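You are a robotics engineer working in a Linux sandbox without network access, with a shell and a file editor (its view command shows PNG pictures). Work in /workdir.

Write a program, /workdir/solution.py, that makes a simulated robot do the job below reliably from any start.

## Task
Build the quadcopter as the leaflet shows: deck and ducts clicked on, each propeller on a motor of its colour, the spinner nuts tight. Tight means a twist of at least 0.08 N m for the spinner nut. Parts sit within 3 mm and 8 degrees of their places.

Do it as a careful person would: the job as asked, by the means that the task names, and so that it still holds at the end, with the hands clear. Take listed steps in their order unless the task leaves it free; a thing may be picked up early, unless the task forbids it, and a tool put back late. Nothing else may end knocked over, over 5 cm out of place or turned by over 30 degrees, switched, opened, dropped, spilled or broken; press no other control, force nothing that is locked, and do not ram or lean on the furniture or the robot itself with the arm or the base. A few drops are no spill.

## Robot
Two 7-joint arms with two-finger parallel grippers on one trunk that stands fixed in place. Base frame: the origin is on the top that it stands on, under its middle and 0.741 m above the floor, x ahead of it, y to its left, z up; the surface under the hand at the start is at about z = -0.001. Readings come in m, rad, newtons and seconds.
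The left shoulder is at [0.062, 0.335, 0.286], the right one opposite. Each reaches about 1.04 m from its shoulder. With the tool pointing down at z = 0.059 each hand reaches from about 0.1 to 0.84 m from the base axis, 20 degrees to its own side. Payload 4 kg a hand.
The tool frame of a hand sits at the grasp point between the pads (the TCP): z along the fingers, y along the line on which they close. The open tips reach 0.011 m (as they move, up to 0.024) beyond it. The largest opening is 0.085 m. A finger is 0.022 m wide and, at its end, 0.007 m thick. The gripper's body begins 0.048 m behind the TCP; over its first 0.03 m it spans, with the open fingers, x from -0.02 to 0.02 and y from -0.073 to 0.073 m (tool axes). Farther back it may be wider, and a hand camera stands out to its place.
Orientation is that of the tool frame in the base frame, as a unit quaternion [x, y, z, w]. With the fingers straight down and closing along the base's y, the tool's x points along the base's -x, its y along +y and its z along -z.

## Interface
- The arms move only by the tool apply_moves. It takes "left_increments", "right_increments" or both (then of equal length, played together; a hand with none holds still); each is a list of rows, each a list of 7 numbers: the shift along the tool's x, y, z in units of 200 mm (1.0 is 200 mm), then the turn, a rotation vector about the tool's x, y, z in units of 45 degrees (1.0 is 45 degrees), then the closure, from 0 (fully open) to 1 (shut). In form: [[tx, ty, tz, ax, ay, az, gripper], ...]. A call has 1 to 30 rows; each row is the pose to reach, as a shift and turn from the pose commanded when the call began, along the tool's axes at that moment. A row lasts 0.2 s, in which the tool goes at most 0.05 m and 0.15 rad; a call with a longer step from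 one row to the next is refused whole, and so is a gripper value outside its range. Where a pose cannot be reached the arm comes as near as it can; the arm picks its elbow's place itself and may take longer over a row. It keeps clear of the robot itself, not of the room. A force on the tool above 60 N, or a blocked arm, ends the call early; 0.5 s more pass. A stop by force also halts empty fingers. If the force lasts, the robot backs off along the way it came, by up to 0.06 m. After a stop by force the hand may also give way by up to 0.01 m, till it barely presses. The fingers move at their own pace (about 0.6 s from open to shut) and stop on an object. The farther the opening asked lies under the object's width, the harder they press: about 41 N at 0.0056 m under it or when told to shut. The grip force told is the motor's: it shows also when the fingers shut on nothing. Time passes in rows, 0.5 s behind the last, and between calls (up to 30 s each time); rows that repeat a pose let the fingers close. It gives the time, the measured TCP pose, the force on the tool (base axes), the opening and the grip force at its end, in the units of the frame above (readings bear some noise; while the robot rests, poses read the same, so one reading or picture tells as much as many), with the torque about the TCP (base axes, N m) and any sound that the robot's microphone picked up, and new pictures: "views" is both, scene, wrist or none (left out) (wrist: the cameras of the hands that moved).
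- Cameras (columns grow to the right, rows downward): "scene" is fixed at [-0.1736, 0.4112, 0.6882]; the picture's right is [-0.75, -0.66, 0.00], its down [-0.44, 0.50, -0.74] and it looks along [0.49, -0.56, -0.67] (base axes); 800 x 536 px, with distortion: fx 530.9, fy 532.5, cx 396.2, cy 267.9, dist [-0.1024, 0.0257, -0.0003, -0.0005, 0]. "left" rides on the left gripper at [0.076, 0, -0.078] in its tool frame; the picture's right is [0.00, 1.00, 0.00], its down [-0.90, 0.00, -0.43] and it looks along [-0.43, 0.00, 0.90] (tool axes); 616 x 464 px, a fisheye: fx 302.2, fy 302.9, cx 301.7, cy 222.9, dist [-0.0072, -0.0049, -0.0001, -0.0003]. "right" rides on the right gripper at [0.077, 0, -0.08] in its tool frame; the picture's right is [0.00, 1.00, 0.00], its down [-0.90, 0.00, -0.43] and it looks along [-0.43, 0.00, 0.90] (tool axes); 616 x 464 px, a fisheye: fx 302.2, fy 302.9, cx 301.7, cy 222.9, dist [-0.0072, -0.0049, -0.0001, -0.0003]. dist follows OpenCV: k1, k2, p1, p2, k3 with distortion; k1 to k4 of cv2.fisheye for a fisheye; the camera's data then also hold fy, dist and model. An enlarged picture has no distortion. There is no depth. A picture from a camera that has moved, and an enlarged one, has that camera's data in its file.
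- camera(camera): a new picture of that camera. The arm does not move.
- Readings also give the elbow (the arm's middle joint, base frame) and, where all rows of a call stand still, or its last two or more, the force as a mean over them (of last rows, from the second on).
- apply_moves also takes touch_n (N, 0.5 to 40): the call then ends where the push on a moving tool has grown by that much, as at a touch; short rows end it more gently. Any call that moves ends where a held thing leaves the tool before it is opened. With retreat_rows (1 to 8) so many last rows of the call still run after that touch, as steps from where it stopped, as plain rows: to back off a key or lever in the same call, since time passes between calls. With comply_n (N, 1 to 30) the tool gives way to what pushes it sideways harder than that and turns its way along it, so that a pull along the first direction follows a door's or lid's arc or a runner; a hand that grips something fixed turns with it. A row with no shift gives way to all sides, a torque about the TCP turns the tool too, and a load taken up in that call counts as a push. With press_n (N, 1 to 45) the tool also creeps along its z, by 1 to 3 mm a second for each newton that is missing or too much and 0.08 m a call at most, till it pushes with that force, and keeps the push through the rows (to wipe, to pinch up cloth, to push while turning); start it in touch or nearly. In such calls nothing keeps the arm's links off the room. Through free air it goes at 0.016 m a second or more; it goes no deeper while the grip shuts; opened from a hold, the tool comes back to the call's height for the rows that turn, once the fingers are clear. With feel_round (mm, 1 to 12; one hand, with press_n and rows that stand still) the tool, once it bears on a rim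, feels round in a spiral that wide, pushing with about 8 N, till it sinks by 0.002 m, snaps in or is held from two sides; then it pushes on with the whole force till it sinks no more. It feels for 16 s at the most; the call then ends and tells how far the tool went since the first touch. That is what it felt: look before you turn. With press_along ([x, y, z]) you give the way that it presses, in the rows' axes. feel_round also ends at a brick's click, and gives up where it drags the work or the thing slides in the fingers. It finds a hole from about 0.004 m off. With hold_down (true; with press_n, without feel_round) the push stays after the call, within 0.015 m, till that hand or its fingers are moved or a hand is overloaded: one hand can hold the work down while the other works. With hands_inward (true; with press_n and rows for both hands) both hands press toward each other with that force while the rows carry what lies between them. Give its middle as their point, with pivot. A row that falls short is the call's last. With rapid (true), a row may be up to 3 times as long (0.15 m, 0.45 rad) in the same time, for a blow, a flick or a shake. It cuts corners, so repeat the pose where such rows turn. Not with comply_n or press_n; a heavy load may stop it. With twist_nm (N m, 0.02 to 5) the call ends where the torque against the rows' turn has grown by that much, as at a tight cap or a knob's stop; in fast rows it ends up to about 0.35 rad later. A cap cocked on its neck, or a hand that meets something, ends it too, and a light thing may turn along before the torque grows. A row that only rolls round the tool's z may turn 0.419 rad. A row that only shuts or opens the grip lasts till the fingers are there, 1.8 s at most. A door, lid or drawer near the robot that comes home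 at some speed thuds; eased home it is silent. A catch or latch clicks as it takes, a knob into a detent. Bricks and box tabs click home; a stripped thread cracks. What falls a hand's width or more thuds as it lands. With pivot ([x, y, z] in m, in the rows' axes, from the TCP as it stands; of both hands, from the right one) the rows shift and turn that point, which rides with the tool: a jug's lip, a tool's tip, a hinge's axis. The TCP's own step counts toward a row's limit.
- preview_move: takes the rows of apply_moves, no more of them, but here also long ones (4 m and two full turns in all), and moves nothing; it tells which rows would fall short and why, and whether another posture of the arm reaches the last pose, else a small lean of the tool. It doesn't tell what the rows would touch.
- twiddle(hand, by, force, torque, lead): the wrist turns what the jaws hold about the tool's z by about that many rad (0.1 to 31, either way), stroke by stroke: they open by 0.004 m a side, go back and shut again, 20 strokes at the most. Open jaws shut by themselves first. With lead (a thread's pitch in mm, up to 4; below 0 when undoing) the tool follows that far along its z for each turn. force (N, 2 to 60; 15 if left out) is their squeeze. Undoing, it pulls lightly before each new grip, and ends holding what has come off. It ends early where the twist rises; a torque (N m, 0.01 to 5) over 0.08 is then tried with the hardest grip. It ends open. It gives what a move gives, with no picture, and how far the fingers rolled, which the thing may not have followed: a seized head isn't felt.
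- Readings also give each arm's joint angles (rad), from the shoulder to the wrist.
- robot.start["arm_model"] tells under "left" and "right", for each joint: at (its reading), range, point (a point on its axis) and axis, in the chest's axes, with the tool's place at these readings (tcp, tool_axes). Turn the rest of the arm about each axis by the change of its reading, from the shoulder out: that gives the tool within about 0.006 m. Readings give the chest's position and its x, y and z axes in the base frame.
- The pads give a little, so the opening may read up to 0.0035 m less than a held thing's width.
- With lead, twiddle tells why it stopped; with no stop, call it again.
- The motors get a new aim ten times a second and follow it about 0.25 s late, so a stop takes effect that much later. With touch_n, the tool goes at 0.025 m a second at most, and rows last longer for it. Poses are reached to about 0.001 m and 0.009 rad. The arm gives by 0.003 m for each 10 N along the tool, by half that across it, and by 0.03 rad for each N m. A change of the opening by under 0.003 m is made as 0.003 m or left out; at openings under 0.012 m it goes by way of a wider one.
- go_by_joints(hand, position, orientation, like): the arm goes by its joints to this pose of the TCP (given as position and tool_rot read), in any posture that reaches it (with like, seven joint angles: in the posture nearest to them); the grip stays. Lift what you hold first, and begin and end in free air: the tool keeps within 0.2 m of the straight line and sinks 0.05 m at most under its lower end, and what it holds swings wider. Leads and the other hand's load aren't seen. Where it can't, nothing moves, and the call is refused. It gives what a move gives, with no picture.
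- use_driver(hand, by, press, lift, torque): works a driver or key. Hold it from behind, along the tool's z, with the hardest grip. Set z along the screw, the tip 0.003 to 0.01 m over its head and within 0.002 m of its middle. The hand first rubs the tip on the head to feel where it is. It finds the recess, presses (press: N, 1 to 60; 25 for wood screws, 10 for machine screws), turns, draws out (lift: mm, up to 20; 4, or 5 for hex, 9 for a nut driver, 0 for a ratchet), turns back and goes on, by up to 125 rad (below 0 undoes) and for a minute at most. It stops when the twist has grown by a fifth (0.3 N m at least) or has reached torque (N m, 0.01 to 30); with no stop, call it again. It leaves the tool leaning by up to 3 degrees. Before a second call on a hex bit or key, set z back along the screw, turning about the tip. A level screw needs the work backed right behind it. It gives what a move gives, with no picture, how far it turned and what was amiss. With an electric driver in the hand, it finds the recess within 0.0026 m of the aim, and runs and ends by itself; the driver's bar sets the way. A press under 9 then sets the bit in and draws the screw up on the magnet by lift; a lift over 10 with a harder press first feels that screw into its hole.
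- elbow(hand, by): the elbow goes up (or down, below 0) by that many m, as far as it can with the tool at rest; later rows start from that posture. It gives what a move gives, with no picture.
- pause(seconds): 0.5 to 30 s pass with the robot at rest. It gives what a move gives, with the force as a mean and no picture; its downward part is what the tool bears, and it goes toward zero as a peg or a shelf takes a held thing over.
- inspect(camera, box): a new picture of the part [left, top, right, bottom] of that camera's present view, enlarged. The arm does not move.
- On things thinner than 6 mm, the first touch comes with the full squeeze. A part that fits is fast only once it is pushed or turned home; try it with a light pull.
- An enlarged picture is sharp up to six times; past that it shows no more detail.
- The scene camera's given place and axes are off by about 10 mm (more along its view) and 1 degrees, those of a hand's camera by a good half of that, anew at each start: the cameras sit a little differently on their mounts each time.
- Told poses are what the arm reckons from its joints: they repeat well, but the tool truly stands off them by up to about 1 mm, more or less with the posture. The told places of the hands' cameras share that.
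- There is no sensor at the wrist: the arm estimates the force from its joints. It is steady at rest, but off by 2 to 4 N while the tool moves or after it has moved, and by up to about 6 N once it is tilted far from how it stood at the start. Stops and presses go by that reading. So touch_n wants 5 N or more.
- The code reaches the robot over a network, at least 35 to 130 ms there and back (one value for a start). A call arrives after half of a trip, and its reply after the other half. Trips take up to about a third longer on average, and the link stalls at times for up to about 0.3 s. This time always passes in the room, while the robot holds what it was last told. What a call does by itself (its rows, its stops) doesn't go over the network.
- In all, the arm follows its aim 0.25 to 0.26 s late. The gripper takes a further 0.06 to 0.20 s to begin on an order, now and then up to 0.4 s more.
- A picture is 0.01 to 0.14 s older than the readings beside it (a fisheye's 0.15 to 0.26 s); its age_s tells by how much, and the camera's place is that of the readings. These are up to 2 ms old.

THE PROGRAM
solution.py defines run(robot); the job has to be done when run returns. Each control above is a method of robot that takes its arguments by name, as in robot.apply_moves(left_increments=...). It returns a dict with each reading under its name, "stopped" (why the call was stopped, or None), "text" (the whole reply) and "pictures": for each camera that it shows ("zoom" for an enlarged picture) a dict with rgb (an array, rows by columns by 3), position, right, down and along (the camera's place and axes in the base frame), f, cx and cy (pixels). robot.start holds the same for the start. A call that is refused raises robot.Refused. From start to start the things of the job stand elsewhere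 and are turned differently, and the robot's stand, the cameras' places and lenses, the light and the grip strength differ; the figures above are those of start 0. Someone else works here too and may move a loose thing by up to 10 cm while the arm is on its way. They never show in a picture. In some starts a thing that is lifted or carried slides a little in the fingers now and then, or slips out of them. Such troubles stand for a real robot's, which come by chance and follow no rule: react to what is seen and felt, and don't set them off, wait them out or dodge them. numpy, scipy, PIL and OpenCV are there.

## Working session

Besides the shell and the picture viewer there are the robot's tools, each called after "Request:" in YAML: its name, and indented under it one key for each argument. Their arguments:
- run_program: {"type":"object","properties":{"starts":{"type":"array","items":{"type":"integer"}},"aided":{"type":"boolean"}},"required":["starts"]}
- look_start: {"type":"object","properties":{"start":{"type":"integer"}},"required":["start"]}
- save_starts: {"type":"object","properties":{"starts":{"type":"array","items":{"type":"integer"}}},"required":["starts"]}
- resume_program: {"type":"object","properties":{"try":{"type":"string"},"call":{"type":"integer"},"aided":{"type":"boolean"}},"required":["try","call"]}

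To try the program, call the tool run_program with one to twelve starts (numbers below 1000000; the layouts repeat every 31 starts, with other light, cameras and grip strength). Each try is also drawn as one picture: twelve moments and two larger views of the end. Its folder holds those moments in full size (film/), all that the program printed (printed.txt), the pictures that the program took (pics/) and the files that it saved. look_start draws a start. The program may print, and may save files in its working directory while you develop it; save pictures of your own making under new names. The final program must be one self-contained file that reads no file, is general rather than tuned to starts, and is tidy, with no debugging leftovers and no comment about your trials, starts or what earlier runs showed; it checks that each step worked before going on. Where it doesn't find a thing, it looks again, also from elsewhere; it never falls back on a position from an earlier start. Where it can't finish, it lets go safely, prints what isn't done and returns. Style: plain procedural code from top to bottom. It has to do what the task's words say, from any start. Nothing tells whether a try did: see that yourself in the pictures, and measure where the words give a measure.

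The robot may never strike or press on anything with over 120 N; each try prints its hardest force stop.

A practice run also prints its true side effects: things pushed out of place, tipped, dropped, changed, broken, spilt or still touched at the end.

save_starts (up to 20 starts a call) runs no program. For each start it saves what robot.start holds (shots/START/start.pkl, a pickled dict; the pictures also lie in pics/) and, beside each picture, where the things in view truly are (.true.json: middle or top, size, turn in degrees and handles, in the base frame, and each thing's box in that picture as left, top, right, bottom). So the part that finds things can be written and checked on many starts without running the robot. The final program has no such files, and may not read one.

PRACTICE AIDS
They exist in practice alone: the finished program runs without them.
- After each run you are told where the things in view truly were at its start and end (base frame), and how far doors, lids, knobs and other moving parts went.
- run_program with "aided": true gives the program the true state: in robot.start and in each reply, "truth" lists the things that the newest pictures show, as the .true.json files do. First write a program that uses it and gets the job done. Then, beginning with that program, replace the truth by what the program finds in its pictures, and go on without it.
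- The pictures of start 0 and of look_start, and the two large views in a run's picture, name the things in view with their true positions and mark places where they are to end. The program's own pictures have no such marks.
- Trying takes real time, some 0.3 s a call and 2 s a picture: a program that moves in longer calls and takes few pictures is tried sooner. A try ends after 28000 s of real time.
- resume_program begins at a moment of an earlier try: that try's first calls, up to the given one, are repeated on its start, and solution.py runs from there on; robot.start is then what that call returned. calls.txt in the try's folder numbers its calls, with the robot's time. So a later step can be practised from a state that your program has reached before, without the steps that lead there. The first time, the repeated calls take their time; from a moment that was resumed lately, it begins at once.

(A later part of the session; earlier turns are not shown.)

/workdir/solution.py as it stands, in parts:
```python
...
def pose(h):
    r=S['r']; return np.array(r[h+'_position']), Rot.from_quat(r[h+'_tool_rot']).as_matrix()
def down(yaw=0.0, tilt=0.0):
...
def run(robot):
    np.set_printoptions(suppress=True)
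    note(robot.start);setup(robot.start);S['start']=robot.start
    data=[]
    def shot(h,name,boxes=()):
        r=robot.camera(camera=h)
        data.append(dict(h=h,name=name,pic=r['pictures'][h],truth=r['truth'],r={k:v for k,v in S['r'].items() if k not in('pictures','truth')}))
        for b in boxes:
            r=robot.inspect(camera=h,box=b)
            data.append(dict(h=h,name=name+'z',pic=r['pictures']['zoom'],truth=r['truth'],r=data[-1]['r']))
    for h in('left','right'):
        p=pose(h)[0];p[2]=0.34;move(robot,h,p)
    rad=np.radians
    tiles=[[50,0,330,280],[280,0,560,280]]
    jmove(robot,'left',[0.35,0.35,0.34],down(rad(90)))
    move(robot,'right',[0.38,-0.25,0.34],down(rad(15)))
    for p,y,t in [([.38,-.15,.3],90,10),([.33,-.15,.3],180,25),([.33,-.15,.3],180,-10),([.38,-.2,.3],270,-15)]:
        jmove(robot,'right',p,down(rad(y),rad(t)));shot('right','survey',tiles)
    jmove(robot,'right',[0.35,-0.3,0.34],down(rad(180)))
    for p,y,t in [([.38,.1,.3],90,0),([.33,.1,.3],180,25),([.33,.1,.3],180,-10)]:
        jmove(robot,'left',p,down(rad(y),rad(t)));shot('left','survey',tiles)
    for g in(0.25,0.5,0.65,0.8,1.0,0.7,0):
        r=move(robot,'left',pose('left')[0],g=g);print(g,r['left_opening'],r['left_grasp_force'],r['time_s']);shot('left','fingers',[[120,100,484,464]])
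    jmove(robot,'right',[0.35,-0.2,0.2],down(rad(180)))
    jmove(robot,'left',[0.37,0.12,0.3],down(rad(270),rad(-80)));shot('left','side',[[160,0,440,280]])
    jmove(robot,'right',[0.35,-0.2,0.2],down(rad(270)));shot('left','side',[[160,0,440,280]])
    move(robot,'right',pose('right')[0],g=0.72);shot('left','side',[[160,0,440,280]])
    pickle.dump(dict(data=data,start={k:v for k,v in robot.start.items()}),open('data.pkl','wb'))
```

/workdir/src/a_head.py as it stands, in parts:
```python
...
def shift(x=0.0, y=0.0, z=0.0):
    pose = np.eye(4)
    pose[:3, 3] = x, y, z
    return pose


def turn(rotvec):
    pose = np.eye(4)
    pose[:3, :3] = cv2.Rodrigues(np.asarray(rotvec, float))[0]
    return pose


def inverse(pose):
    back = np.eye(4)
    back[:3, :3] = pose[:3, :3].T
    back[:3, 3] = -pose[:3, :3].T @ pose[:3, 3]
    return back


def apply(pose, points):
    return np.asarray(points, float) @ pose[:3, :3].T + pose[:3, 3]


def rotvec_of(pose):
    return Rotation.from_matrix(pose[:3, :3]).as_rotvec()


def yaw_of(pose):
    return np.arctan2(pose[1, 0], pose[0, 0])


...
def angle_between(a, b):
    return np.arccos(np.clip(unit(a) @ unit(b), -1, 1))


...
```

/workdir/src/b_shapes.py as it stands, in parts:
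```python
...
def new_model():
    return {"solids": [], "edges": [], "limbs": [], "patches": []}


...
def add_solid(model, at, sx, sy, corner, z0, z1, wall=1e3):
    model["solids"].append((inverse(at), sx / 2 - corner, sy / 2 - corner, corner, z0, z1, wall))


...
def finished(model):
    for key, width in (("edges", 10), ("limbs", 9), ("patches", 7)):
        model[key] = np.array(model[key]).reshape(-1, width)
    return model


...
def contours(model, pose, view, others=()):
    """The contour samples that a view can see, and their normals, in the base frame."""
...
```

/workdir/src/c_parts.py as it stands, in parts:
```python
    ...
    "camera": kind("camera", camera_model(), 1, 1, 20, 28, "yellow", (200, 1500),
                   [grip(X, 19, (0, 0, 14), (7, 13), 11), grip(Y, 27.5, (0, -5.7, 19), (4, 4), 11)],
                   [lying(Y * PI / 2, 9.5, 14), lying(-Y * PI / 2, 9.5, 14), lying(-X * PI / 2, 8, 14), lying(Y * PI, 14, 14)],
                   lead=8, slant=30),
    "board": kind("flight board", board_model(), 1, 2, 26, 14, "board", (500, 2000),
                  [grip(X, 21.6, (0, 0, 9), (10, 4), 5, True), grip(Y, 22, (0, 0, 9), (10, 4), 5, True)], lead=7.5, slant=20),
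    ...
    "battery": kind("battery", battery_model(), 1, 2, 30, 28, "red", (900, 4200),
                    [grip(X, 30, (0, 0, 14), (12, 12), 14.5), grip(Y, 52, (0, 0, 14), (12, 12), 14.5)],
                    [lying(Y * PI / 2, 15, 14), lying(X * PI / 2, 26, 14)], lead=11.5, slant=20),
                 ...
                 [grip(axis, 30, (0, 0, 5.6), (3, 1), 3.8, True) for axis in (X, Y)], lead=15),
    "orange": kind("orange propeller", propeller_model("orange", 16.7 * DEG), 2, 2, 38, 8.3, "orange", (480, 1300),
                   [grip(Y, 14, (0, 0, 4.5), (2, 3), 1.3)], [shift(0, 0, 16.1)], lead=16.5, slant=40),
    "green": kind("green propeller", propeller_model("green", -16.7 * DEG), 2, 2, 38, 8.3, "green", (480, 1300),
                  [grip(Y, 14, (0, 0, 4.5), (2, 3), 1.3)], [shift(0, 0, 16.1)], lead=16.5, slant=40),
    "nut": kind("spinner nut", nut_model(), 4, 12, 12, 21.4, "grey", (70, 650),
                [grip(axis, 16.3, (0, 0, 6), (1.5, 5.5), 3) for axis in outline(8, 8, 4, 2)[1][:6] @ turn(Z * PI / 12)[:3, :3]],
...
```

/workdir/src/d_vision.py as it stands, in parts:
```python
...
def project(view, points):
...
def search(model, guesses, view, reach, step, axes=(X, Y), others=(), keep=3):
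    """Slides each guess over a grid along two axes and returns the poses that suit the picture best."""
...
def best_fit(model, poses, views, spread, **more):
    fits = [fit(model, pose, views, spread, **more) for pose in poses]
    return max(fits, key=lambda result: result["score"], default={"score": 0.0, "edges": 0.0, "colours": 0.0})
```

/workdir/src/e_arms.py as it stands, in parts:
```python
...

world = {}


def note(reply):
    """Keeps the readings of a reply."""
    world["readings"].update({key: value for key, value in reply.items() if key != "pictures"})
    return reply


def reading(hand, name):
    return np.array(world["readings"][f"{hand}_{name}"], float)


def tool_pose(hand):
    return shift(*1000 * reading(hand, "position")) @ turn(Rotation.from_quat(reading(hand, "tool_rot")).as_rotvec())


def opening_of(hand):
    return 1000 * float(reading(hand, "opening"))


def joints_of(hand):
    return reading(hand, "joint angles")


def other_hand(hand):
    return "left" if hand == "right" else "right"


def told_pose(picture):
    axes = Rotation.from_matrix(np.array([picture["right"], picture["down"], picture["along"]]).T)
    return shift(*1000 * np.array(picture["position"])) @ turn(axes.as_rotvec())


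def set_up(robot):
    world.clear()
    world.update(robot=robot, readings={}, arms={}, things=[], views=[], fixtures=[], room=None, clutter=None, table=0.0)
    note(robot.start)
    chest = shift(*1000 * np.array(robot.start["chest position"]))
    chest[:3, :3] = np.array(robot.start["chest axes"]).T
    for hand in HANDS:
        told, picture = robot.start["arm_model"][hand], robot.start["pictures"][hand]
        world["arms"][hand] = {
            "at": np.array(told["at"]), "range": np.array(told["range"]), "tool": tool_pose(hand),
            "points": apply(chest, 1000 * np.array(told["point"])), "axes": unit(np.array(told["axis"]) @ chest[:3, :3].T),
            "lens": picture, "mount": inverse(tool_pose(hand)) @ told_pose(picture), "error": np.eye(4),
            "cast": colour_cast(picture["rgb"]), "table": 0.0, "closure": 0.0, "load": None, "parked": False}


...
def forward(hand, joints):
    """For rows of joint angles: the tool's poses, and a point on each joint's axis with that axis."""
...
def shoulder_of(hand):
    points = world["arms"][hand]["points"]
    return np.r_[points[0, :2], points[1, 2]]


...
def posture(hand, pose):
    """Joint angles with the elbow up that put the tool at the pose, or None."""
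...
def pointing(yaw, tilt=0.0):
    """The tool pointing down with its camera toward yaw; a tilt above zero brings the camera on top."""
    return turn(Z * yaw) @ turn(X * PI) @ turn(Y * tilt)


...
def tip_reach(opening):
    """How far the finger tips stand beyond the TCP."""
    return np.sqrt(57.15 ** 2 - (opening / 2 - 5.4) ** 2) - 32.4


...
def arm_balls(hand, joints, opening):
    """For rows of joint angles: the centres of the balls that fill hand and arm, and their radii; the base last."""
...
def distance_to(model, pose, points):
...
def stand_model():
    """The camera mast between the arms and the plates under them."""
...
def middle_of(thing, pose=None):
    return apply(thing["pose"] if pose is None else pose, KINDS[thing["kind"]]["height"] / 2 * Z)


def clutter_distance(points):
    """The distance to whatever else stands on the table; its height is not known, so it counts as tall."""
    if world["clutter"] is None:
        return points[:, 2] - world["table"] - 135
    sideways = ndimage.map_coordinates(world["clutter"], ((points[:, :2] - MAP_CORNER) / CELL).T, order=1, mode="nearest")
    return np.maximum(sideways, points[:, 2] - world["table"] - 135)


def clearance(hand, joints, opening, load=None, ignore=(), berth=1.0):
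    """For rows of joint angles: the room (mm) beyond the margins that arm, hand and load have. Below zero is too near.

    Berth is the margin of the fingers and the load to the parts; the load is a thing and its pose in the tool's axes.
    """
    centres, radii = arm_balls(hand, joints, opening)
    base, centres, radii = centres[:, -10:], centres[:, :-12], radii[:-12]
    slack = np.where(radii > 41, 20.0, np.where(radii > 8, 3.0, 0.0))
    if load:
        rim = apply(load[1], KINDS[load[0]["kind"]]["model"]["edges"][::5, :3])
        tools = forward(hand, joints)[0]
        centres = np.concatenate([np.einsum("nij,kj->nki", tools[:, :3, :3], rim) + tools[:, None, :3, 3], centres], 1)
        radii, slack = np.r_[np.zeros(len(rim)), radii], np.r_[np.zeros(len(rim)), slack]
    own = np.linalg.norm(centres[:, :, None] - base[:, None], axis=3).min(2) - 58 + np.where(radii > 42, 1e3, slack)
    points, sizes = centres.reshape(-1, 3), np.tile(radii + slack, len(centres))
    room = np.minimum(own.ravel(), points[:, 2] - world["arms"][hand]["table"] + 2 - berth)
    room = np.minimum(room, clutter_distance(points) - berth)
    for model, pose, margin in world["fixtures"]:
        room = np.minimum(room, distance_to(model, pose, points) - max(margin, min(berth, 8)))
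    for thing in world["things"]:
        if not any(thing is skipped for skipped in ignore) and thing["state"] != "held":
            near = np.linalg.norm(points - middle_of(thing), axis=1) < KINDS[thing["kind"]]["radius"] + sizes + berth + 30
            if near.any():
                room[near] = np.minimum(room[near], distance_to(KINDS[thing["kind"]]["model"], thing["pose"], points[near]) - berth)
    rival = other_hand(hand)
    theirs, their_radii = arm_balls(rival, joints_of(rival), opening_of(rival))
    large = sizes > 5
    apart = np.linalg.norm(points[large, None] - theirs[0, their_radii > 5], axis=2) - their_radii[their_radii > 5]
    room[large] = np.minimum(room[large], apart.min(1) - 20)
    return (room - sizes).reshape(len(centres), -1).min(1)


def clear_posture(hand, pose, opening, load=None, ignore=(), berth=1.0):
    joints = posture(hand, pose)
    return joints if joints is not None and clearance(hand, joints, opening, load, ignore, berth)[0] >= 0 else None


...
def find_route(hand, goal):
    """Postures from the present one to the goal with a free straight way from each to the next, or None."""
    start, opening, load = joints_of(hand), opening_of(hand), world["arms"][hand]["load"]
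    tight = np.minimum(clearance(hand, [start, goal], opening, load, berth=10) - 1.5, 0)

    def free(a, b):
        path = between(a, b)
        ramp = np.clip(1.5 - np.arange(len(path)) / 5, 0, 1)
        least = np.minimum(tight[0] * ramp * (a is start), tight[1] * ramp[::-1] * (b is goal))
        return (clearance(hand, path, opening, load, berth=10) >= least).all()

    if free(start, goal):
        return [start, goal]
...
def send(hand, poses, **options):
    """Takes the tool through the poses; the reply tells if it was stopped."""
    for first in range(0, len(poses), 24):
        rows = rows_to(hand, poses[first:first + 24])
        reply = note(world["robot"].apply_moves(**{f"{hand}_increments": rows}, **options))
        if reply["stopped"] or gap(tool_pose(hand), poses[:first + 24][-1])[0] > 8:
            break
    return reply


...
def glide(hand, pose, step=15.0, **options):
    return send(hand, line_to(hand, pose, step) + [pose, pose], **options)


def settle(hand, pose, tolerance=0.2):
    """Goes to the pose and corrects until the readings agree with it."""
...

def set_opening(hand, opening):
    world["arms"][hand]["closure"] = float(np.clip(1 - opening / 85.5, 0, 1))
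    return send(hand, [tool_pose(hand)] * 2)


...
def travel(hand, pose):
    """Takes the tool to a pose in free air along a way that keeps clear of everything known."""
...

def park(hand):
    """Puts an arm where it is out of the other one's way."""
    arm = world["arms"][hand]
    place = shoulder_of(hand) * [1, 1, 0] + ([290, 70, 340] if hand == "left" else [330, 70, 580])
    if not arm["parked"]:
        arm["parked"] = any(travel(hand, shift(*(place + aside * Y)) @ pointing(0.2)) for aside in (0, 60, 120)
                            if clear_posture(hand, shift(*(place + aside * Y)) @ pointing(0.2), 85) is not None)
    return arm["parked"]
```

```bash
cd /workdir && mkdir -p dev && cat > src/f_measure.py <<'E'


# ---------------------------------------------------------------- measuring

def gripper_model(opening):
    """What the gripper hides from its camera."""
    model, half, tip = new_model(), opening / 2, tip_reach(opening)
    for side in (-1, 1):
        add_solid(model, shift(0, side * (half + 3.5)), 23.4, 8.2, 0, tip - 40, tip + 0.7)
        add_solid(model, shift(0, side * (half + 9)), 20, 12, 0, tip - 40, tip - 1)
        add_solid(model, shift(0, side * (half + 36)), 30, 72, 0, -80, tip - 33)
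    add_solid(model, HERE, 60, 90, 0, -200, -52)
    return finished(model)


def camera_at(hand, tool):
    """The hand's camera as it would stand with the tool at a pose."""
    arm = world["arms"][hand]
    return {**arm["lens"], "pose": tool @ arm["mount"] @ arm["error"], "bodies": [(gripper_model(opening_of(hand)), tool)]}


def view_of(hand, picture):
    arm, told = world["arms"][hand], told_pose(picture)
    tool = told @ inverse(arm["mount"])
    if arm["load"]:
        move_thing(arm["load"][0], tool @ arm["load"][1])
    return {**picture, "hand": hand, "told": told, "tool": tool, "pose": told @ arm["error"], "cast": arm["cast"],
            "bodies": [(gripper_model(opening_of(hand)), tool)]}


def close_up(hand, centre, radius):
    """An enlarged picture of a ball in the room."""
    camera = camera_at(hand, tool_pose(hand))
    rows, columns = camera["rgb"].shape[:2]
    half = int(np.clip(camera["f"] * np.arctan(radius / np.linalg.norm(centre - camera["pose"][:3, 3])), 45, 200))
    u, v = (int(value) for value in np.clip(project(camera, centre), half, [columns - half, rows - half]))
    reply = world["robot"].inspect(camera=hand, box=[u - half, v - half, u + half, v + half])
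    return view_of(hand, reply["pictures"]["zoom"])


def things_of(name, *states):
    return [thing for thing in world["things"] if thing["kind"] == name and (not states or thing["state"] in states)]


def add_thing(name, pose):
    world["things"].append({"kind": name, "pose": pose, "state": "loose"})
    return world["things"][-1]


def move_thing(thing, pose):
    """Notes a new pose; what sits on the frame goes with it."""
    thing["pose"] = pose
    for part in world["things"]:
        if thing["kind"] == "frame" and part["state"] == "seated":
            part["pose"] = pose @ part["on_frame"]


def model_of(name):
    """The model to look for; that of the frame includes the parts that sit on it."""
    model = KINDS[name]["model"]
    for thing in world["things"]:
        if name == "frame" and thing["state"] == "seated":
            part, at = KINDS[thing["kind"]]["model"], thing["on_frame"]
            model = {**model, "solids": model["solids"] + [(solid[0] @ inverse(at), *solid[1:]) for solid in part["solids"]]}
            for key, ways in (("edges", (3, 6)), ("limbs", (3,)), ("patches", (3,))):
                rows = part[key].copy()
                rows[:, :3] = apply(at, rows[:, :3])
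                for k in ways:
                    rows[:, k:k + 3] = rows[:, k:k + 3] @ at[:3, :3].T
                model[key] = np.vstack([model[key], rows])
    return model


def neighbours(thing):
    """The other parts that may hide some of a thing."""
    reach = KINDS[thing["kind"]]["radius"] + 70
    return [(KINDS[other["kind"]]["model"], other["pose"]) for other in world["things"]
            if other is not thing and other["state"] != "lost" and (thing["kind"], other["state"]) != ("frame", "seated")
            and np.linalg.norm(middle_of(other) - middle_of(thing)) < reach + KINDS[other["kind"]]["radius"]]


def turned(name, pose, rotvec):
    """The pose turned about the part's middle."""
    middle = apply(pose, KINDS[name]["height"] / 2 * Z)
    return shift(*middle) @ turn(rotvec) @ shift(*-middle) @ pose


def at_rest(name, pose, table):
    """The nearest pose in which the part lies flat on the table or its holder; None if it lies askew."""
    for rest in KINDS[name]["rests"]:
        flat = turn(Z * yaw_of(pose @ inverse(rest))) @ rest
        flat[:3, 3] = *pose[:2, 3], table + rest[2, 3]
        distance, angle = gap(flat, pose)
        if distance < 5 and angle < 7 * DEG:
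            return flat
    return None


def agrees(found):
    return found["edges"] > 0.4 and found["colours"] > 0.55


def sight(hand, thing, reach):
    """Measures a resting part anew, up to reach from where it was; False if it is not there."""
    name = thing["kind"]
    view = close_up(hand, middle_of(thing), KINDS[name]["radius"] + reach + 4)
    model, others = model_of(name), neighbours(thing)
    flat = at_rest(name, thing["pose"], world["arms"][hand]["table"])
    pose, spread = (thing["pose"], (4, 4, 2, 6, 6, 8)) if flat is None else (flat, (4, 4, 0.3, 0.1, 0.1, 8))
    step = 1.5 / KINDS[name]["radius"]
    guesses = [turned(name, pose, Z * k * step) for k in range(-2, 3)]
    found = fit(model, pose, [view], spread, others=others)
    if found["edges"] < 0.55 or gap(found["pose"], pose)[0] > 1.2:
        starts = search(model, guesses, view, reach, 1.2, others=others)
        found = best_fit(model, starts + [pose], [view], spread, others=others)
    if agrees(found):
        move_thing(thing, found["pose"])
    return agrees(found)


def sight_load(hand):
    """Measures how a part sits in the hand; False if it is not there."""
    arm = world["arms"][hand]
    thing, held = arm["load"]
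    name = thing["kind"]
    view = close_up(hand, middle_of(thing, tool_pose(hand) @ held), KINDS[name]["radius"] + 8)
    model, tool, pose = model_of(name), view["tool"], thing["pose"]
    found = fit(model, pose, [view], (1.5, 0.5, 0.3, 1, 2, 4), axes=tool)
    if found["edges"] < 0.6 or gap(found["pose"], pose)[0] > 1.2:
        guesses = [turned(name, shift(*z * tool[:3, 2]) @ pose, a * DEG * tool[:3, 1])
                   for a in range(-20, 21, 5) for z in (-2, 0, 2, 4, 6)]
        starts = search(model, guesses, view, 6, 1.0, axes=(tool[:3, 0], tool[:3, 1] / 4))
        found = best_fit(model, starts + [pose], [view], (2, 0.5, 1.5, 1, 5, 4), axes=tool)
    if agrees(found):
        arm["load"] = thing, inverse(tool) @ found["pose"]
        move_thing(thing, found["pose"])
    return agrees(found)


def solve_mount(hand, sightings, pose):
    """The error of the camera's mount and the flat pose of a part that reconcile several sightings of it."""
    def error_of(values):
        return shift(*values[:3]) @ turn(values[3:6] / 200)

    def pose_of(values):
        return shift(*values[6:9]) @ turn(Z * values[9] / 200)

    def misfit(values):
        rows = [values[:6] / [5, 5, 5, 2, 2, 2]]
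        for view, found in sightings:
            seen = view["told"] @ error_of(values) @ inverse(view["pose"]) @ found["pose"]
            doubt = 4 * np.linalg.inv(found["certainty"] + 1e-6 * np.eye(6)) + np.diag([0.15] * 3 + [0.002] * 3) ** 2
            difference = np.r_[seen[:3, 3] - values[6:9], rotvec_of(seen @ inverse(pose_of(values)))]
            rows.append(np.linalg.solve(np.linalg.cholesky(doubt), difference))
        return np.hstack(rows)

    solution = least_squares(misfit, np.r_[np.zeros(6), pose[:3, 3], 200 * yaw_of(pose)], loss="soft_l1", f_scale=2)
    return error_of(solution.x), pose_of(solution.x), np.abs(solution.fun).max()


def calibrate(hand, thing):
    """Learns how the hand's camera sits on its mount, and the table's height, by looking at one part from all sides."""
    arm, name, sightings, mounts = world["arms"][hand], thing["kind"], [], []
    middle, model = middle_of(thing), model_of(name)
    bearing = np.arctan2(*(middle - shoulder_of(hand))[1::-1])
    stands = [shift(*middle) @ pointing(bearing + yaw * DEG, tilt * DEG) @ shift(-aside, 0, -height) for yaw, tilt, aside, height in
              ((0, 0, 30, 190), (115, 0, 0, 75), (0, 0, 0, 75), (-115, 0, 0, 75), (-90, -18, 0, 85), (-90, 25, 0, 85),
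               (0, 25, 0, 85), (0, -18, 0, 85))]
    stands = [stand for stand in stands if clear_posture(hand, stand, 85, berth=10) is not None][:6]
    if len(stands) < 5 or not park(other_hand(hand)):
        return False
    pose, error = thing["pose"], arm["error"]
    for stand in stands:
        if travel(hand, stand):
            view = close_up(hand, middle, KINDS[name]["radius"] + 16)
            view["pose"] = view["told"] @ error
            starts = search(model, [turned(name, pose, Z * a * DEG) for a in (-4, 0, 4)], view, 16, 1.5, keep=1)
            found = best_fit(model, starts, [view], (8, 8, 8, 2, 2, 8), reaches=(3, 1.5, 0.9, 0.55, 0.35))
            if not agrees(found):
                return False
            sightings.append((view, found))
            mounts.append(inverse(tool_pose(hand)) @ view["told"])
            error, pose, worst = solve_mount(hand, sightings, pose)
    if len(sightings) < 5 or worst > 8:
        return False
    mount = shift(*np.mean(mounts, 0)[:3, 3]) @ turn(np.mean([rotvec_of(mount) for mount in mounts], 0))
    arm.update(error=error, mount=mount, table=pose[2, 3], calibrated=True)
    world["table"] = pose[2, 3]
    move_thing(thing, pose)
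    return True
E
cat > src/h_plan.py <<'E'


# ---------------------------------------------------------------- choosing a grasp

def tips_on(grip, approach, floors):
    """Where the finger tips go, in the part's axes, so that the pads cover most of the faces; and how much they cover.

    A floor is a direction and the level along it that both corners of the tips have to stay above.
    """
    across, edge = np.cross(grip["axis"], Z), np.cross(grip["axis"], approach)
    ticks, shares = np.arange(-16, 16.1, 0.4), np.linspace(-0.8, 0.8, 5)
    tips = (grip["centre"] + ticks[:, None, None] * across + ticks[:, None] * Z).reshape(-1, 3)
    for up, level in floors:
        tips = tips[tips @ up - 11 * abs(edge @ up) >= level - 0.05]
    if not len(tips):
        return None, 0.0
    spots = grip["centre"] + (shares[:, None, None] * grip["span"][0] * across + shares[:, None] * grip["span"][1] * Z).reshape(-1, 3)
    depth, aside = (tips[:, None] - spots) @ approach, np.abs((tips[:, None] - spots) @ edge)
    cover = np.clip(np.minimum(depth, 11 - aside) / 2 + 0.25, 0, 1).mean(1)
    best = np.argmax(cover - 0.01 * np.abs((tips - grip["centre"]) @ edge) + 0.002 * np.minimum(depth.min(1), 3))
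    return tips[best], cover[best]


def holds(name, source, target, seating):
    """The ways to hold a part that is to go from one pose to another, as the tool's poses in the part's axes."""
    facts, found = KINDS[name], []
    for grip, angle in itertools.product(facts["grips"], range(-180, 180, 10)):
        approach = turn(grip["axis"] * angle * DEG)[:3, :3] @ -Z
        leans = [angle_between(approach, -pose[2, :3]) / DEG for pose in (source, target)]
        level = abs(source[2, :3] @ grip["axis"]) < 0.6 and abs(target[2, :3] @ grip["axis"]) < 0.2
        if not level or leans[0] > 62 or leans[1] > (facts["slant"] if seating else 60) + 2:
            continue
        floors = [(source[2, :3], world["table"] + 1.2 - source[2, 3] + abs(source[2, :3] @ grip["axis"]) * (grip["width"] / 2 + 11))]
        if not seating:
            floors.append((target[2, :3], world["table"] + (1.2 if leans[1] < 5 else -0.5) - target[2, 3]))
        if seating or grip["ledge"]:
            floors.append((Z, grip["floor"]))
        tips, cover = tips_on(grip, approach, floors)
        for side in (-1, 1) if cover > 0.3 else ():
            tool = shift(*tips - tip_reach(grip["width"]) * approach)
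            tool[:3, :3] = np.array([np.cross(side * grip["axis"], approach), side * grip["axis"], approach]).T
            under = sum(max(0.0, -pose[2, :3] @ tool[:3, 0] - 0.55) for pose in (source, target))
            cost = sum(leans) / 20 + 3 * (1 - cover) + 10 * under + 0.4 * (grip is not facts["grips"][0] and name != "nut")
            found.append({"tool": tool, "width": grip["width"], "cost": cost})
    return sorted(found, key=lambda hold: hold["cost"])


def strain(hand, thing, pose, hold, opening):
    """How awkward it is to have the open hand round a part at a pose, and to come there; None if it cannot be done."""
    tool = pose @ hold["tool"]
    joints = clear_posture(hand, shift(0, 0, 2) @ tool, opening, ignore=[thing])
    if joints is None or any(clear_posture(hand, away, opening, ignore=[thing], berth=3) is None
                             for away in (tool @ shift(0, 0, -45), shift(0, 0, 45) @ tool)):
        return None
    return 0.3 * abs(joints[6]) + 0.5 * abs(joints[4]) + 1.5 * max(0.0, abs(joints[3] - 1.6) - 0.6)


def ways_to_pick(thing, target, seating):
    """Every hand and hold with which a part can be picked up so as to end turned like the target, the best first."""
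    source = at_rest(thing["kind"], thing["pose"], world["table"])
    source, ways = thing["pose"] if source is None else source, []
    for hold, hand in itertools.product(holds(thing["kind"], source, target, seating), HANDS):
        for play in (16, 8) if world["arms"][hand]["calibrated"] else ():
            cost = strain(hand, thing, source, hold, hold["width"] + play)
            if cost is not None:
                failures = sum(tried == hand and gap(tool, hold["tool"])[1] < 0.1 for tried, tool in thing.get("failures", ()))
                cost += hold["cost"] + 0.5 * world["arms"][hand]["parked"] + 4 / play + failures
                ways.append({**hold, "hand": hand, "opening": hold["width"] + play, "cost": cost})
                break
    return sorted(ways, key=lambda way: way["cost"])


def plan_seating(thing, seat):
    """The best way to take a part straight to its seat on the frame, or None."""
    frame, count, plans = things_of("frame")[0], KINDS[thing["kind"]]["symmetry"], []
    for way in ways_to_pick(thing, frame["pose"] @ seat, True):
        if plans and way["cost"] > min(plan["cost"] for plan in plans):
            break
        for k in range(count):
            target = seat @ turn(Z * 2 * PI * k / count)
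            cost = strain(way["hand"], thing, frame["pose"] @ target, way, way["width"] + 8)
            if cost is not None:
                plans.append({**way, "target": target, "cost": way["cost"] + cost})
    return min(plans, key=lambda plan: plan["cost"], default=None)


def free_spots(thing):
    """Bare places on the table with room for a part and a hand round it, the handiest first."""
    spots = np.array([(x, y, world["table"]) for x in range(200, 620, 20) for y in range(-400, 320, 20)], float)
    room = clutter_distance(spots)
    for model, pose, _ in world["fixtures"]:
        room = np.minimum(room, distance_to(model, pose, spots + 10 * Z))
    for other in world["things"]:
        if other is not thing and other["state"] == "loose":
            seats = [apply(other["pose"], (x, y, 0)) for x, y, _ in MOTORS] if other["kind"] == "frame" else []
            for centre, radius in [(middle_of(other), min(KINDS[other["kind"]]["radius"], 75))] + [(seat, 46) for seat in seats]:
                room = np.minimum(room, np.linalg.norm((spots - centre)[:, :2], axis=1) - radius)
    room -= 125 if thing["kind"] == "frame" else KINDS[thing["kind"]]["radius"]
    reach = np.array([np.linalg.norm((spots - shoulder_of(hand))[:, :2], axis=1) for hand in HANDS])
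    merit = np.minimum(room, 60) - 0.15 * np.abs(reach - 430).max(0)
    chosen = []
    for k in np.argsort(-merit):
        if room[k] > 8 and all(np.linalg.norm(spots[k] - spot) > 55 for spot in chosen):
            chosen.append(spots[k])
    return chosen[:14]


def plan_shift(thing, suits, rest=HERE):
    """A way to set a part down at a bare place, lying as rest says, in a pose for which suits is true; or None."""
    ways = ways_to_pick(thing, shift(0, 0, world["table"]) @ rest, False)[:6]
    for spot in free_spots(thing) if ways else ():
        plans = []
        for way, k in itertools.product(ways, range(12)):
            target = shift(*spot) @ turn(Z * (yaw_of(thing["pose"]) + k * PI / 6)) @ rest
            cost = strain(way["hand"], thing, shift(0, 0, 1) @ target, way, way["width"] + 12)
            if cost is not None:
                plans.append({**way, "target": target, "cost": way["cost"] + cost})
        for plan in sorted(plans, key=lambda plan: plan["cost"])[:4]:
            before, thing["pose"] = thing["pose"], plan["target"]
            good, thing["pose"] = suits(thing), before
            if good:
                return plan
    return None
E
cat > src/i_work.py <<'E'


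# ---------------------------------------------------------------- handling

def holding(hand):
    """Whether the fingers still stand on the part that they took."""
    arm = world["arms"][hand]
    return abs(opening_of(hand) - arm["width"] + 1) < 3.2 and reading(hand, "grasp_force") > 8


def let_go(hand, state, play=10.0, back=45.0):
    """Opens the fingers and draws them back; state is what has become of the part."""
    arm = world["arms"][hand]
    thing, held = arm["load"]
    move_thing(thing, tool_pose(hand) @ held)
    thing["state"], arm["load"] = state, None
    set_opening(hand, min(85.5, arm["width"] + play))
    if back:
        glide(hand, tool_pose(hand) @ shift(0, 0, -back), step=6)


def pick(thing, plan):
    """Takes a part up as planned; False if it has moved or did not come along."""
    hand, hold, planned = plan["hand"], plan["tool"], thing["pose"]
    arm = world["arms"][hand]
    thing.setdefault("failures", []).append((hand, hold))
    if not park(other_hand(hand)):
        return False
    set_opening(hand, plan["opening"])
    if not travel(hand, planned @ hold @ shift(0, 0, -45)):
        return False
    for reach, back in ((12, 22), (3, 22)):
        if not sight(hand, thing, reach):
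            thing["state"] = "lost"
            return False
        if strain(hand, thing, thing["pose"], plan, plan["opening"]) is None:
            return False
        if not settle(hand, thing["pose"] @ hold @ shift(0, 0, -back), 0.4):
            return False
    grasp = thing["pose"] @ hold
    glide(hand, grasp, step=2.0, touch_n=7)
    if gap(tool_pose(hand), grasp)[0] > 2:
        glide(hand, grasp @ shift(0, 0, -45), step=6)
        return False
    set_opening(hand, plan["width"] - 7)
    thing["state"] = "held"
    arm.update(load=(thing, inverse(hold)), width=plan["width"])
    if not holding(hand):
        let_go(hand, "loose", plan["opening"] - plan["width"])
        return False
    glide(hand, shift(0, 0, 14) @ grasp, step=3)
    glide(hand, shift(0, 0, 45) @ grasp, step=10)
    if not holding(hand):
        let_go(hand, "lost", back=0)
        return False
    thing["failures"].clear()
    return True


def set_down(hand, target):
    """Sets the held part down on the table."""
    arm = world["arms"][hand]
    target = shift(0, 0, arm["table"] - world["table"]) @ target
    if not travel(hand, shift(0, 0, 30) @ target @ inverse(arm["load"][1])) or not holding(hand):
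        return False
    sight_load(hand)
    tool = target @ inverse(arm["load"][1])
    corners = apply(tool, [(x, 0, tip_reach(arm["width"])) for x in (-11, 11)])
    tool = shift(0, 0, max(0.3, arm["table"] + 0.7 - corners[:, 2].min())) @ tool
    settle(hand, shift(0, 0, 8) @ tool, 0.5)
    glide(hand, tool, step=1.2, touch_n=7)
    let_go(hand, "loose", 14)
    return True


def height_over(hand, seat):
    """How far the held part is above its seat."""
    return (inverse(things_of("frame")[0]["pose"] @ seat) @ tool_pose(hand) @ world["arms"][hand]["load"][1])[2, 3]


def insert(hand, seat):
    """Brings the held part over its seat, lines it up by sight and lowers it till it bears."""
    arm, frame = world["arms"][hand], things_of("frame")[0]
    lead = KINDS[arm["load"][0]["kind"]]["lead"]

    def aim(height):
        return frame["pose"] @ shift(0, 0, height) @ seat @ inverse(arm["load"][1])

    if not travel(hand, aim(45)):
        return False
    for reach in (10, 3):
        if not (holding(hand) and sight_load(hand) and sight(hand, frame, reach) and settle(hand, aim(lead + 4), 0.15)):
            return False
    glide(hand, aim(-1.0), step=1.0, touch_n=7)
    return True
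E
python3 - <<'E'
import re
p='/workdir/src/e_arms.py';s=open(p).read()
s=s.replace('''world = {}
''','''MAP_CORNER, MAP_SHAPE, CELL = np.array([-200.0, -1000.0]), (300, 440), 4.0
world = {}
''')
s=s.replace('''"table": 0.0, "closure": 0.0, "load": None, "parked": False}''','''"table": 0.0, "closure": 0.0, "load": None, "width": 0.0,
            "parked": False, "calibrated": False}
        place = shoulder_of(hand) * [1, 1, 0] + ([290, 70, 340] if hand == "left" else [300, 120, 560])
        world["arms"][hand]["home"] = posture(hand, shift(*place) @ pointing(0.3))
    world["fixtures"].append((stand_model(), HERE, 8))''')
s=s.replace('''def clearance(hand, joints, opening, load=None, ignore=(), berth=1.0):''','''def clearance(hand, joints, opening, load=None, ignore=(), berth=1.0, rival_joints=None):''')
s=s.replace('''the load is a thing and its pose in the tool's axes.
''','''the load is a thing and its pose in the tool's axes.
    The other arm counts as parked unless its joint angles are given.
''')
s=s.replace('''arm_balls(rival, joints_of(rival), opening_of(rival))''','''arm_balls(rival, world["arms"][rival]["home"] if rival_joints is None else rival_joints, opening_of(rival))''')
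s=s.replace('''and thing["state"] != "held":''','''and thing["state"] in ("loose", "seated"):''')
s=s.replace('''    tight = np.minimum(clearance(hand, [start, goal], opening, load, berth=10) - 1.5, 0)
''','''    rival = joints_of(other_hand(hand))
    tight = np.minimum(clearance(hand, [start, goal], opening, load, berth=10, rival_joints=rival) - 1.5, 0)
''')
s=s.replace('''(clearance(hand, path, opening, load, berth=10) >= least)''','''(clearance(hand, path, opening, load, berth=10, rival_joints=rival) >= least)''')
i=s.index('def park')
s=s[:i]+'''def park(hand):
    """Puts an arm where it is out of the other one's way."""
    arm = world["arms"][hand]
    if not arm["parked"]:
        arm["parked"] = travel(hand, forward(hand, arm["home"])[0][0])
    return arm["parked"]
'''
open(p,'w').write(s)
E
cat > build.py <<'E'
import sys,glob
s=''.join(open(f).read() for f in sorted(glob.glob('/workdir/src/*.py')))
for d in sys.argv[1:]: s+='\n\n'+open(f'/workdir/dev/{d}.py').read()
open('/workdir/solution.py','w').write(s)
compile(s,'solution.py','exec');print(len(s.splitlines()),'lines')
E
cat > dev/dbg.py <<'E'
import time as _time, pickle as _pickle, traceback as _tb
np.set_printoptions(suppress=True, precision=2, linewidth=170)
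_D = dict(n=0, depth=0, calls=0, truth=[], t0=_time.time(), last=None)
_NAMES = {'orange propeller': 'orange', 'small camera': 'camera', 'quadcopter frame': 'frame', 'spinner nut': 'nut', 'flight battery': 'battery',
          'flight board': 'board', 'propeller duct': 'duct', 'battery deck': 'deck', 'green propeller': 'green'}
def _p(*a): print('  ' * _D['depth'] + ' '.join(str(x) for x in a), flush=True)
def _ps(p): return f"{p[:3,3]} yaw {yaw_of(p)/DEG:.1f} tilt {np.degrees(np.arccos(np.clip(p[2,2],-1,1))):.1f}"
def _fmt(a):
    if isinstance(a, np.ndarray): return _ps(a) if a.shape == (4, 4) else str(a)[:80]
    if isinstance(a, dict):
        if 'kind' in a and 'pose' in a: return f"<{a['kind']} {a.get('state')} {_ps(a['pose'])}>"
        if 'hand' in a and 'cost' in a: return f"<plan {a['hand']} w{a['width']} o{a['opening']} cost {a['cost']:.2f} hold {_ps(a['tool'])} target {_ps(a['target']) if 'target' in a else ''}>"
        return '{..}'
    if callable(a): return 'fn'
    return str(a)[:80]
def _overlay(v, items, text=''):
    im = (255 * (v['rgb'][:, :, ::-1] / 255.) ** 0.7).astype(np.uint8).copy()
    for m, p, o in items:
        P, N = contours(m, p, v, o)
        for u in project(v, P): cv2.circle(im, (int(u[0] * 8), int(u[1] * 8)), 9, (255, 0, 255), -1, cv2.LINE_AA, 3)
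    cv2.putText(im, text, (5, 20), 0, 0.6, (0, 0, 0), 3); cv2.putText(im, text, (5, 20), 0, 0.6, (255, 255, 255), 1)
    return im
_fit = fit
def fit(model, pose, views, spread, axes=HERE, others=(), **k):
    r = _fit(model, pose, views, spread, axes, others, **k); r['_dbg'] = (model, views, others, pose); return r
_agrees = agrees
def agrees(found, *a, **k):
    ok = _agrees(found, *a, **k)
    if '_dbg' in found and found is not _D['last']:
        _D['last'] = found; _D['n'] += 1
        model, views, others, first = found['_dbg']
        name = next((n for n in KINDS if KINDS[n]['model'] is model), 'frame+')
        text = f"{_D['n']} {name} e{found['edges']:.2f} c{found['colours']:.2f} {'ok' if ok else 'NO'}"
        _p('fit', text, _ps(found['pose']), 'moved', found['pose'][:3, 3] - first[:3, 3])
        cv2.imwrite(f"f{_D['n']:03d}.jpg", _overlay(views[-1], [(model, found['pose'], others)], text), [1, 85])
    return ok
def _wrap(name):
    f = globals()[name]
    def g(*a, **k):
        t = _time.time()
        _p(f"> {name}", *[_fmt(x) for x in a], *[f"{n}={_fmt(x)}" for n, x in k.items()], f"[call {_D['calls']} t {world['readings'].get('time_s')}]")
        _D['depth'] += 1
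        try: r = f(*a, **k)
        finally: _D['depth'] -= 1
        extra = ''
        if name == 'sight_load' and r: extra = 'held ' + _ps(world['arms'][a[0]]['load'][1])
        _p(f"< {name}", _fmt(r), extra, f"({_time.time()-t:.1f}s)")
        return r
    globals()[name] = g
for _n in 'calibrate pick set_down insert plan_seating plan_shift sight_load let_go travel adopt press_home tighten check_seat survey find look_round fit_part clear_away steady_frame'.split():
    if _n in globals(): _wrap(_n)
class _Robot:
    def __init__(s, r): s.r = r; s.start = r.start; s.Refused = r.Refused
    def __getattr__(s, n):
        def g(**k):
            try: r = getattr(s.r, n)(**k)
            except s.Refused as e: _p('REFUSED', n, e); raise
            _D['calls'] += 1
            if r.get('truth'): _D['truth'] = r['truth']
            extra = [l for l in r['text'].split('\n') if l and not l.startswith(('time_s', 'left_', 'right_', 'chest', 'truth'))]
            opts = {a: b for a, b in k.items() if 'increments' not in a}
            if n not in ('inspect', 'camera') and (extra or r['stopped'] or opts):
                h = k.get('hand') or ('left' if 'left_increments' in k else 'right')
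                _p(f"#{_D['calls']} {n} {opts if n!='go_by_joints' else ''} pos", 1000 * np.array(r.get(h + '_position', [0])), 'F', r.get(h + '_wrist_force'), 'M', r.get(h + '_moment'), 'open', r.get(h + '_opening'), r.get(h + '_grasp_force'), 'STOP' if r['stopped'] else '', extra)
            return r
        return g
def _save_world(name):
    _pickle.dump({k: v for k, v in world.items() if k not in ('robot', 'views')}, open(name, 'wb'))
def _snap(hand, name, centre=None, radius=110):
    v = close_up(hand, middle_of(things_of('frame')[0]) if centre is None else centre, radius)
    cv2.imwrite(name + '.jpg', _overlay(v, [], name), [1, 88])
def _truth_pose(t, table=None):
    k = _NAMES[t['name']]; c = 1000 * np.array(t['centre']); foot = 1000 * t['foot_top_z'][0]
    p = shift(c[0], c[1], foot) @ turn(Z * t['yaw'] * DEG)
    if k == 'nut' and t['tilt'] > 45: p = p @ KINDS['nut']['rests'][1]
    if k == 'camera': p = p @ shift(0, 5.5, 0)
    return k, p
E
cat > dev/t1.py <<'E'
def run(robot):
    robot = _Robot(robot); set_up(robot)
    for t in robot.start['truth']:
        if t['name'] in _NAMES: add_thing(*_truth_pose(t))
    world['clutter'] = np.full(MAP_SHAPE, 200.0); world['clutter'][int((540 + 200) / 4):] = 0; world['clutter'][:, int(1300 / 4):] = 0; world['clutter'][:, :int(450 / 4)] = 0
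    frame = things_of('frame')[0]
    ducts = sorted(things_of('duct'), key=lambda d: np.linalg.norm(d['pose'][:2, 3] - [380, 0]))
    for h in HANDS:
        calibrate(h, ducts[0]); a = world['arms'][h]; _p(h, a['error'][:3, 3], 1000 * rotvec_of(a['error']), a['table'])
    seats = [('camera', shift(0, -52, 12)), ('board', shift(0, 4, 15.6)), ('deck', shift(0, 4, 37.9)), ('battery', shift(0, 4, 40.4)), ('duct', shift(68, 50, 12)), ('orange', shift(68, 50, 27.1) @ turn(Z * PI / 2))]
    for name, seat in seats:
        thing = things_of(name, 'loose')[0]
        plan = plan_seating(thing, seat)
        hand = plan['hand']
        if not pick(thing, plan): return
        if not insert(hand, plan['target']): return
        _p('height', height_over(hand, plan['target']))
        _snap(hand, 's_' + name + '0', middle_of(thing, tool_pose(hand) @ world['arms'][hand]['load'][1]), 60)
        if name in ('deck', 'duct'):
            for n in (10, 20, 30, 40):
                r = send(hand, [tool_pose(hand)] * 6, press_n=n)
                _p('height', height_over(hand, plan['target']))
                if 'click' in r['text']: break
            send(hand, [tool_pose(hand)] * 6, press_n=3)
        let_go(hand, 'seated')
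        thing['on_frame'] = plan['target']; thing['state'] = 'loose'
        sight(hand, frame, 3)
        thing['pose'] = frame['pose'] @ plan['target']
        v = close_up(hand, middle_of(thing), KINDS[name]['radius'] + 10)
        f = fit(KINDS[name]['model'], thing['pose'], [v], (1, 1, 2, 3, 3, 5), others=neighbours(thing)); agrees(f)
        _p('ON FRAME', name, _ps(inverse(frame['pose']) @ f['pose']))
        thing['state'] = 'seated'
        _save_world(f"w{_D['calls']}.pkl")
E
python3 build.py dbg t1
cat > off.py <<'E'
import pickle,glob,json,sys,time
exec(''.join(open(f).read() for f in sorted(glob.glob('/workdir/src/*.py'))))
class FakeRobot:
    class Refused(Exception):pass
    def __init__(s,n): s.start=pickle.load(open(f'/workdir/shots/{n}/start.pkl','rb'))
NAMES = {'orange propeller': 'orange', 'small camera': 'camera', 'quadcopter frame': 'frame', 'spinner nut': 'nut', 'flight battery': 'battery',
          'flight board': 'board', 'propeller duct': 'duct', 'battery deck': 'deck', 'green propeller': 'green'}
np.set_printoptions(suppress=True, precision=2, linewidth=170)
def truth_pose(t):
    k = NAMES[t['name']]; c = 1000 * np.array(t['centre']); foot = 1000 * t['foot_top_z'][0]
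    p = shift(c[0], c[1], foot) @ turn(Z * t['yaw'] * DEG)
    if k == 'nut' and t['tilt'] > 45: p = p @ KINDS['nut']['rests'][1]
    if k == 'camera': p = p @ shift(0, 5.5, 0)
    return k, p
def truth(n):
    out={}
    for f in glob.glob(f'/workdir/shots/{n}/pics/*.true.json'):
        for t in json.load(open(f))['things']: out[(t['name'],tuple(t['centre']))]=t
    return list(out.values())
def ps(p): return f"{p[:3,3]} yaw {yaw_of(p)/DEG:.1f} tilt {np.degrees(np.arccos(np.clip(p[2,2],-1,1))):.1f}"
E
cat > tmp/o1.py <<'E'
exec(open('/workdir/off.py').read())
set_up(FakeRobot(0))
for t in truth(0):
    if t['name'] in NAMES: add_thing(*truth_pose(t))
world['clutter'] = np.full(MAP_SHAPE, 200.0)
for h in HANDS: world['arms'][h]['calibrated']=True;world['arms'][h]['table']=-1;print(world['arms'][h]['home'])
world['table']=-1
seats = [('camera', shift(0, -52, 12)), ('board', shift(0, 4, 15.6)), ('deck', shift(0, 4, 37.9)), ('battery', shift(0, 4, 40.4)), ('duct', shift(68, 50, 12)), ('orange', shift(68, 50, 27.1) @ turn(Z * PI / 2)),('nut',shift(68,50,35.4))]
for name,seat in seats:
    t=time.time();th=things_of(name)[0];p=plan_seating(th,seat)
    if p is None: p=plan_shift(th,lambda th:plan_seating(th,seat))
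    print(name,p and (p['hand'],p['width'],p['opening'],round(p['cost'],2),ps(p['tool']),ps(p['target'])),time.time()-t)
    t=time.time();r=find_route(p['hand'],posture(p['hand'],th['pose']@p['tool']@shift(0,0,-45)));print(r and len(r),time.time()-t)
E
python3 tmp/o1.py
```

```text
1437 lines
[-0.24 -0.03  0.    1.78  0.    1.39 -0.06]
None
camera ('right', 27.5, 43.5, np.float64(1.34), '[ 0.   -5.7  35.14] yaw -0.0 tilt 180.0', '[  0. -52.  12.] yaw 0.0 tilt 0.0') 0.1369614601135254
2 0.006484508514404297Traceback (most recent call last):
  File "/workdir/tmp/o1.py", line 10, in <module>
    t=time.time();th=things_of(name)[0];p=plan_seating(th,seat)
                                          ~~~~~~~~~~~~^^^^^^^^^
  File "<string>", line 1181, in plan_seating
  File "<string>", line 1169, in ways_to_pick
  File "<string>", line 1156, in strain
  File "<string>", line 784, in clear_posture
  File "<string>", line 775, in clearance
  File "<string>", line 700, in arm_balls
  File "<string>", line 625, in forward
TypeError: unsupported operand type(s) for -: 'NoneType' and 'float'
```

```bash
cd /workdir && python3 - <<'E'
exec(open('/workdir/off.py').read())
set_up(FakeRobot(0))
print(world['arms']['right']['range'])
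for z in (450,500,540,560,580):
  for x in (250,300,350,400):
    print(z,x,posture('right',shift(60+x,-330+120,z)@pointing(0.3)))
E
wc -l src/*
```

```text
[[-3.05  3.05]
 [-2.2   2.2 ]
 [-3.05  3.05]
 [ 0.03  2.53]
 [-3.05  3.05]
 [-2.04  2.04]
 [-3.05  3.05]]
450 250 [ 0.44 -0.08  0.    1.47  0.    1.74 -0.14]
450 300 [ 0.38  0.03  0.    1.37  0.    1.74 -0.08]
450 350 [ 0.33  0.15  0.    1.24  0.    1.75 -0.03]
450 400 [0.29 0.27 0.   1.09 0.   1.79 0.01]
500 250 [ 0.44 -0.05  0.    1.28  0.    1.91 -0.14]
500 300 [ 0.38  0.06  0.    1.17  0.    1.91 -0.08]
500 350 [ 0.33  0.18  0.    1.03  0.    1.93 -0.03]
500 400 [0.29 0.31 0.   0.86 0.   1.97 0.01]
540 250 None
540 300 None
540 350 None
540 400 None
560 250 None
560 300 None
560 350 None
560 400 None
580 250 None
580 300 None
580 350 None
580 400 None
   76 src/a_head.py
  131 src/b_shapes.py
  185 src/c_parts.py
  170 src/d_vision.py
  353 src/e_arms.py
  190 src/f_measure.py
  123 src/h_plan.py
   95 src/i_work.py
 1323 total
```

```bash
cd /workdir && python3 - <<'E'
p='/workdir/src/e_arms.py';s=open(p).read()
s=s.replace('''        place = shoulder_of(hand) * [1, 1, 0] + ([290, 70, 340] if hand == "left" else [300, 120, 560])
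        world["arms"][hand]["home"] = posture(hand, shift(*place) @ pointing(0.3))
''','''        home = shift(290, 70, 340) @ pointing(0.3) if hand == "left" else shift(340, 80, 580) @ pointing(0.25, 0.35)
        world["arms"][hand]["home"] = posture(hand, shift(*shoulder_of(hand)[:2]) @ home)
''')
open(p,'w').write(s)
p='/workdir/src/c_parts.py';s=open(p).read()
s=s.replace('grip(X, 19, (0, 0, 14), (7, 13), 11)','grip(X, 19, (0, 0, 19), (7, 7), 11)')
s=s.replace('[grip(X, 30, (0, 0, 14), (12, 12), 14.5), grip(Y, 52, (0, 0, 14), (12, 12), 14.5)]','[grip(X, 30, (0, 0, 19), (9, 7), 14.5), grip(Y, 52, (0, 0, 19), (9, 7), 14.5)]')
open(p,'w').write(s)
p='/workdir/src/h_plan.py';s=open(p).read()
s=s.replace('0.4 * (grip is not facts["grips"][0] and name != "nut")','0.12 * (grip["width"] - facts["grips"][0]["width"])')
open(p,'w').write(s)
E
python3 tmp/o1.py; python3 build.py dbg t1
```

```text
[-0.24 -0.03  0.    1.78  0.    1.39 -0.06]
[ 0.22 -0.06  0.    1.08 -0.01  1.77  0.03]
camera ('right', 19, 35, np.float64(0.96), '[ 0.  -0.  35.6] yaw -90.0 tilt 180.0', '[  0. -52.  12.] yaw 0.0 tilt 0.0') 0.14536166191101074
2 0.0064737796783447266
board ('left', 21.6, 37.6, np.float64(0.68), '[ 0.   -0.   29.49] yaw 90.0 tilt 180.0', '[ 0.   4.  15.6] yaw 0.0 tilt 0.0') 0.18742823600769043
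2 0.00493168830871582
deck ('right', 37.2, 53.2, np.float64(5.33), '[ 0.   8.8 29.5] yaw 90.0 tilt 150.0', '[320. 120.  -1.] yaw 25.0 tilt 0.0') 0.40347981452941895
2 0.0066225528717041016
battery ('right', 30, 46, np.float64(1.6), '[ 0.   -0.   38.54] yaw 90.0 tilt 180.0', '[ 0.   4.  40.4] yaw 180.0 tilt 0.0') 0.12061643600463867
2 0.007111072540283203
duct ('right', 30, 46, np.float64(0.79), '[ 0.   -0.   27.94] yaw 90.0 tilt 180.0', '[320. 120.  -1.] yaw -45.0 tilt 0.0') 0.6201114654541016
3 0.578305721282959
orange ('left', 14, 30, np.float64(2.34), '[ 3.71  0.   27.65] yaw -0.0 tilt 170.0', '[68.  50.  27.1] yaw 90.0 tilt 0.0') 0.16532444953918457
3 0.1450808048248291
nut ('left', 16.3, 32.3, np.float64(7.29), '[-15.14  -0.    26.58] yaw -180.0 tilt 150.0', '[320.  60.  -1.] yaw 133.0 tilt 0.0') 0.40272998809814453
4 0.36282801628112793
1437 lines
```

```bash
cd /workdir && python3 - <<'E'
p='/workdir/dev/t1.py';s=open(p).read()
s=s.replace('''        thing = things_of(name, 'loose')[0]
        plan = plan_seating(thing, seat)
''','''        thing = ducts[0] if name == 'duct' else things_of(name, 'loose')[0]
        plan = plan_seating(thing, seat)
        if plan is None:
            plan = plan_shift(thing, lambda t: plan_seating(t, seat))
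            if not pick(thing, plan): return
            set_down(plan['hand'], plan['target'])
            plan = plan_seating(thing, seat)
''')
s=s.replace("@ turn(Z * PI / 2))]","@ turn(Z * PI / 2)), ('nut', shift(68, 50, 35.4))]")
s=s.replace('''        if name in ('deck', 'duct'):''','''        if name == 'nut':
            _save_world(f"w{_D['calls']}.pkl")
            for i in range(3):
                r = note(robot.twiddle(hand=hand, by=12, lead=1.0, torque=0.12))
                _snap(hand, f's_tw{i}', None, 130)
            return
        if name in ('deck', 'duct'):''')
open(p,'w').write(s)
E
python3 - <<'E'
exec(open('/workdir/off.py').read())
for n in (2,):
  for t in FakeRobot(n).start.get('truth',[]) or truth(n): print(t['name'],t['centre'],t['yaw'])
E
python3 build.py dbg t1
```

```text
quadcopter frame [0.322, -0.07, 0.016] -86.0
flight board [0.189, 0.0, 0.001] 155.0
small camera [0.51, -0.112, 0.008] 6.0
flight battery [0.058, -0.211, 0.008] -111.0
orange propeller [0.296, -0.266, 0.014] -88.0
green propeller [0.338, -0.265, 0.014] -88.0
green propeller [0.38, -0.263, 0.014] -88.0
orange propeller [0.422, -0.262, 0.014] -88.0
battery deck [0.308, -0.354, 0.001] -85.0
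propeller duct [0.332, 0.235, 0.007] -10.0
propeller duct [0.324, 0.095, 0.007] 112.0
propeller duct [0.564, 0.259, 0.007] -100.0
propeller duct [0.448, 0.091, 0.007] -102.0
spinner nut [0.474, -0.065, 0.002] 28.0
spinner nut [0.487, -0.001, 0.002] -19.0
spinner nut [0.421, -0.076, 0.002] 12.0
1448 lines
```

```bash
cd /workdir && sed -i 's/(540 + 200)/(600 + 200)/; s/int(450 \/ 4)/int(540 \/ 4)/' dev/t1.py && python3 build.py dbg t1
```

```text
1448 lines
```

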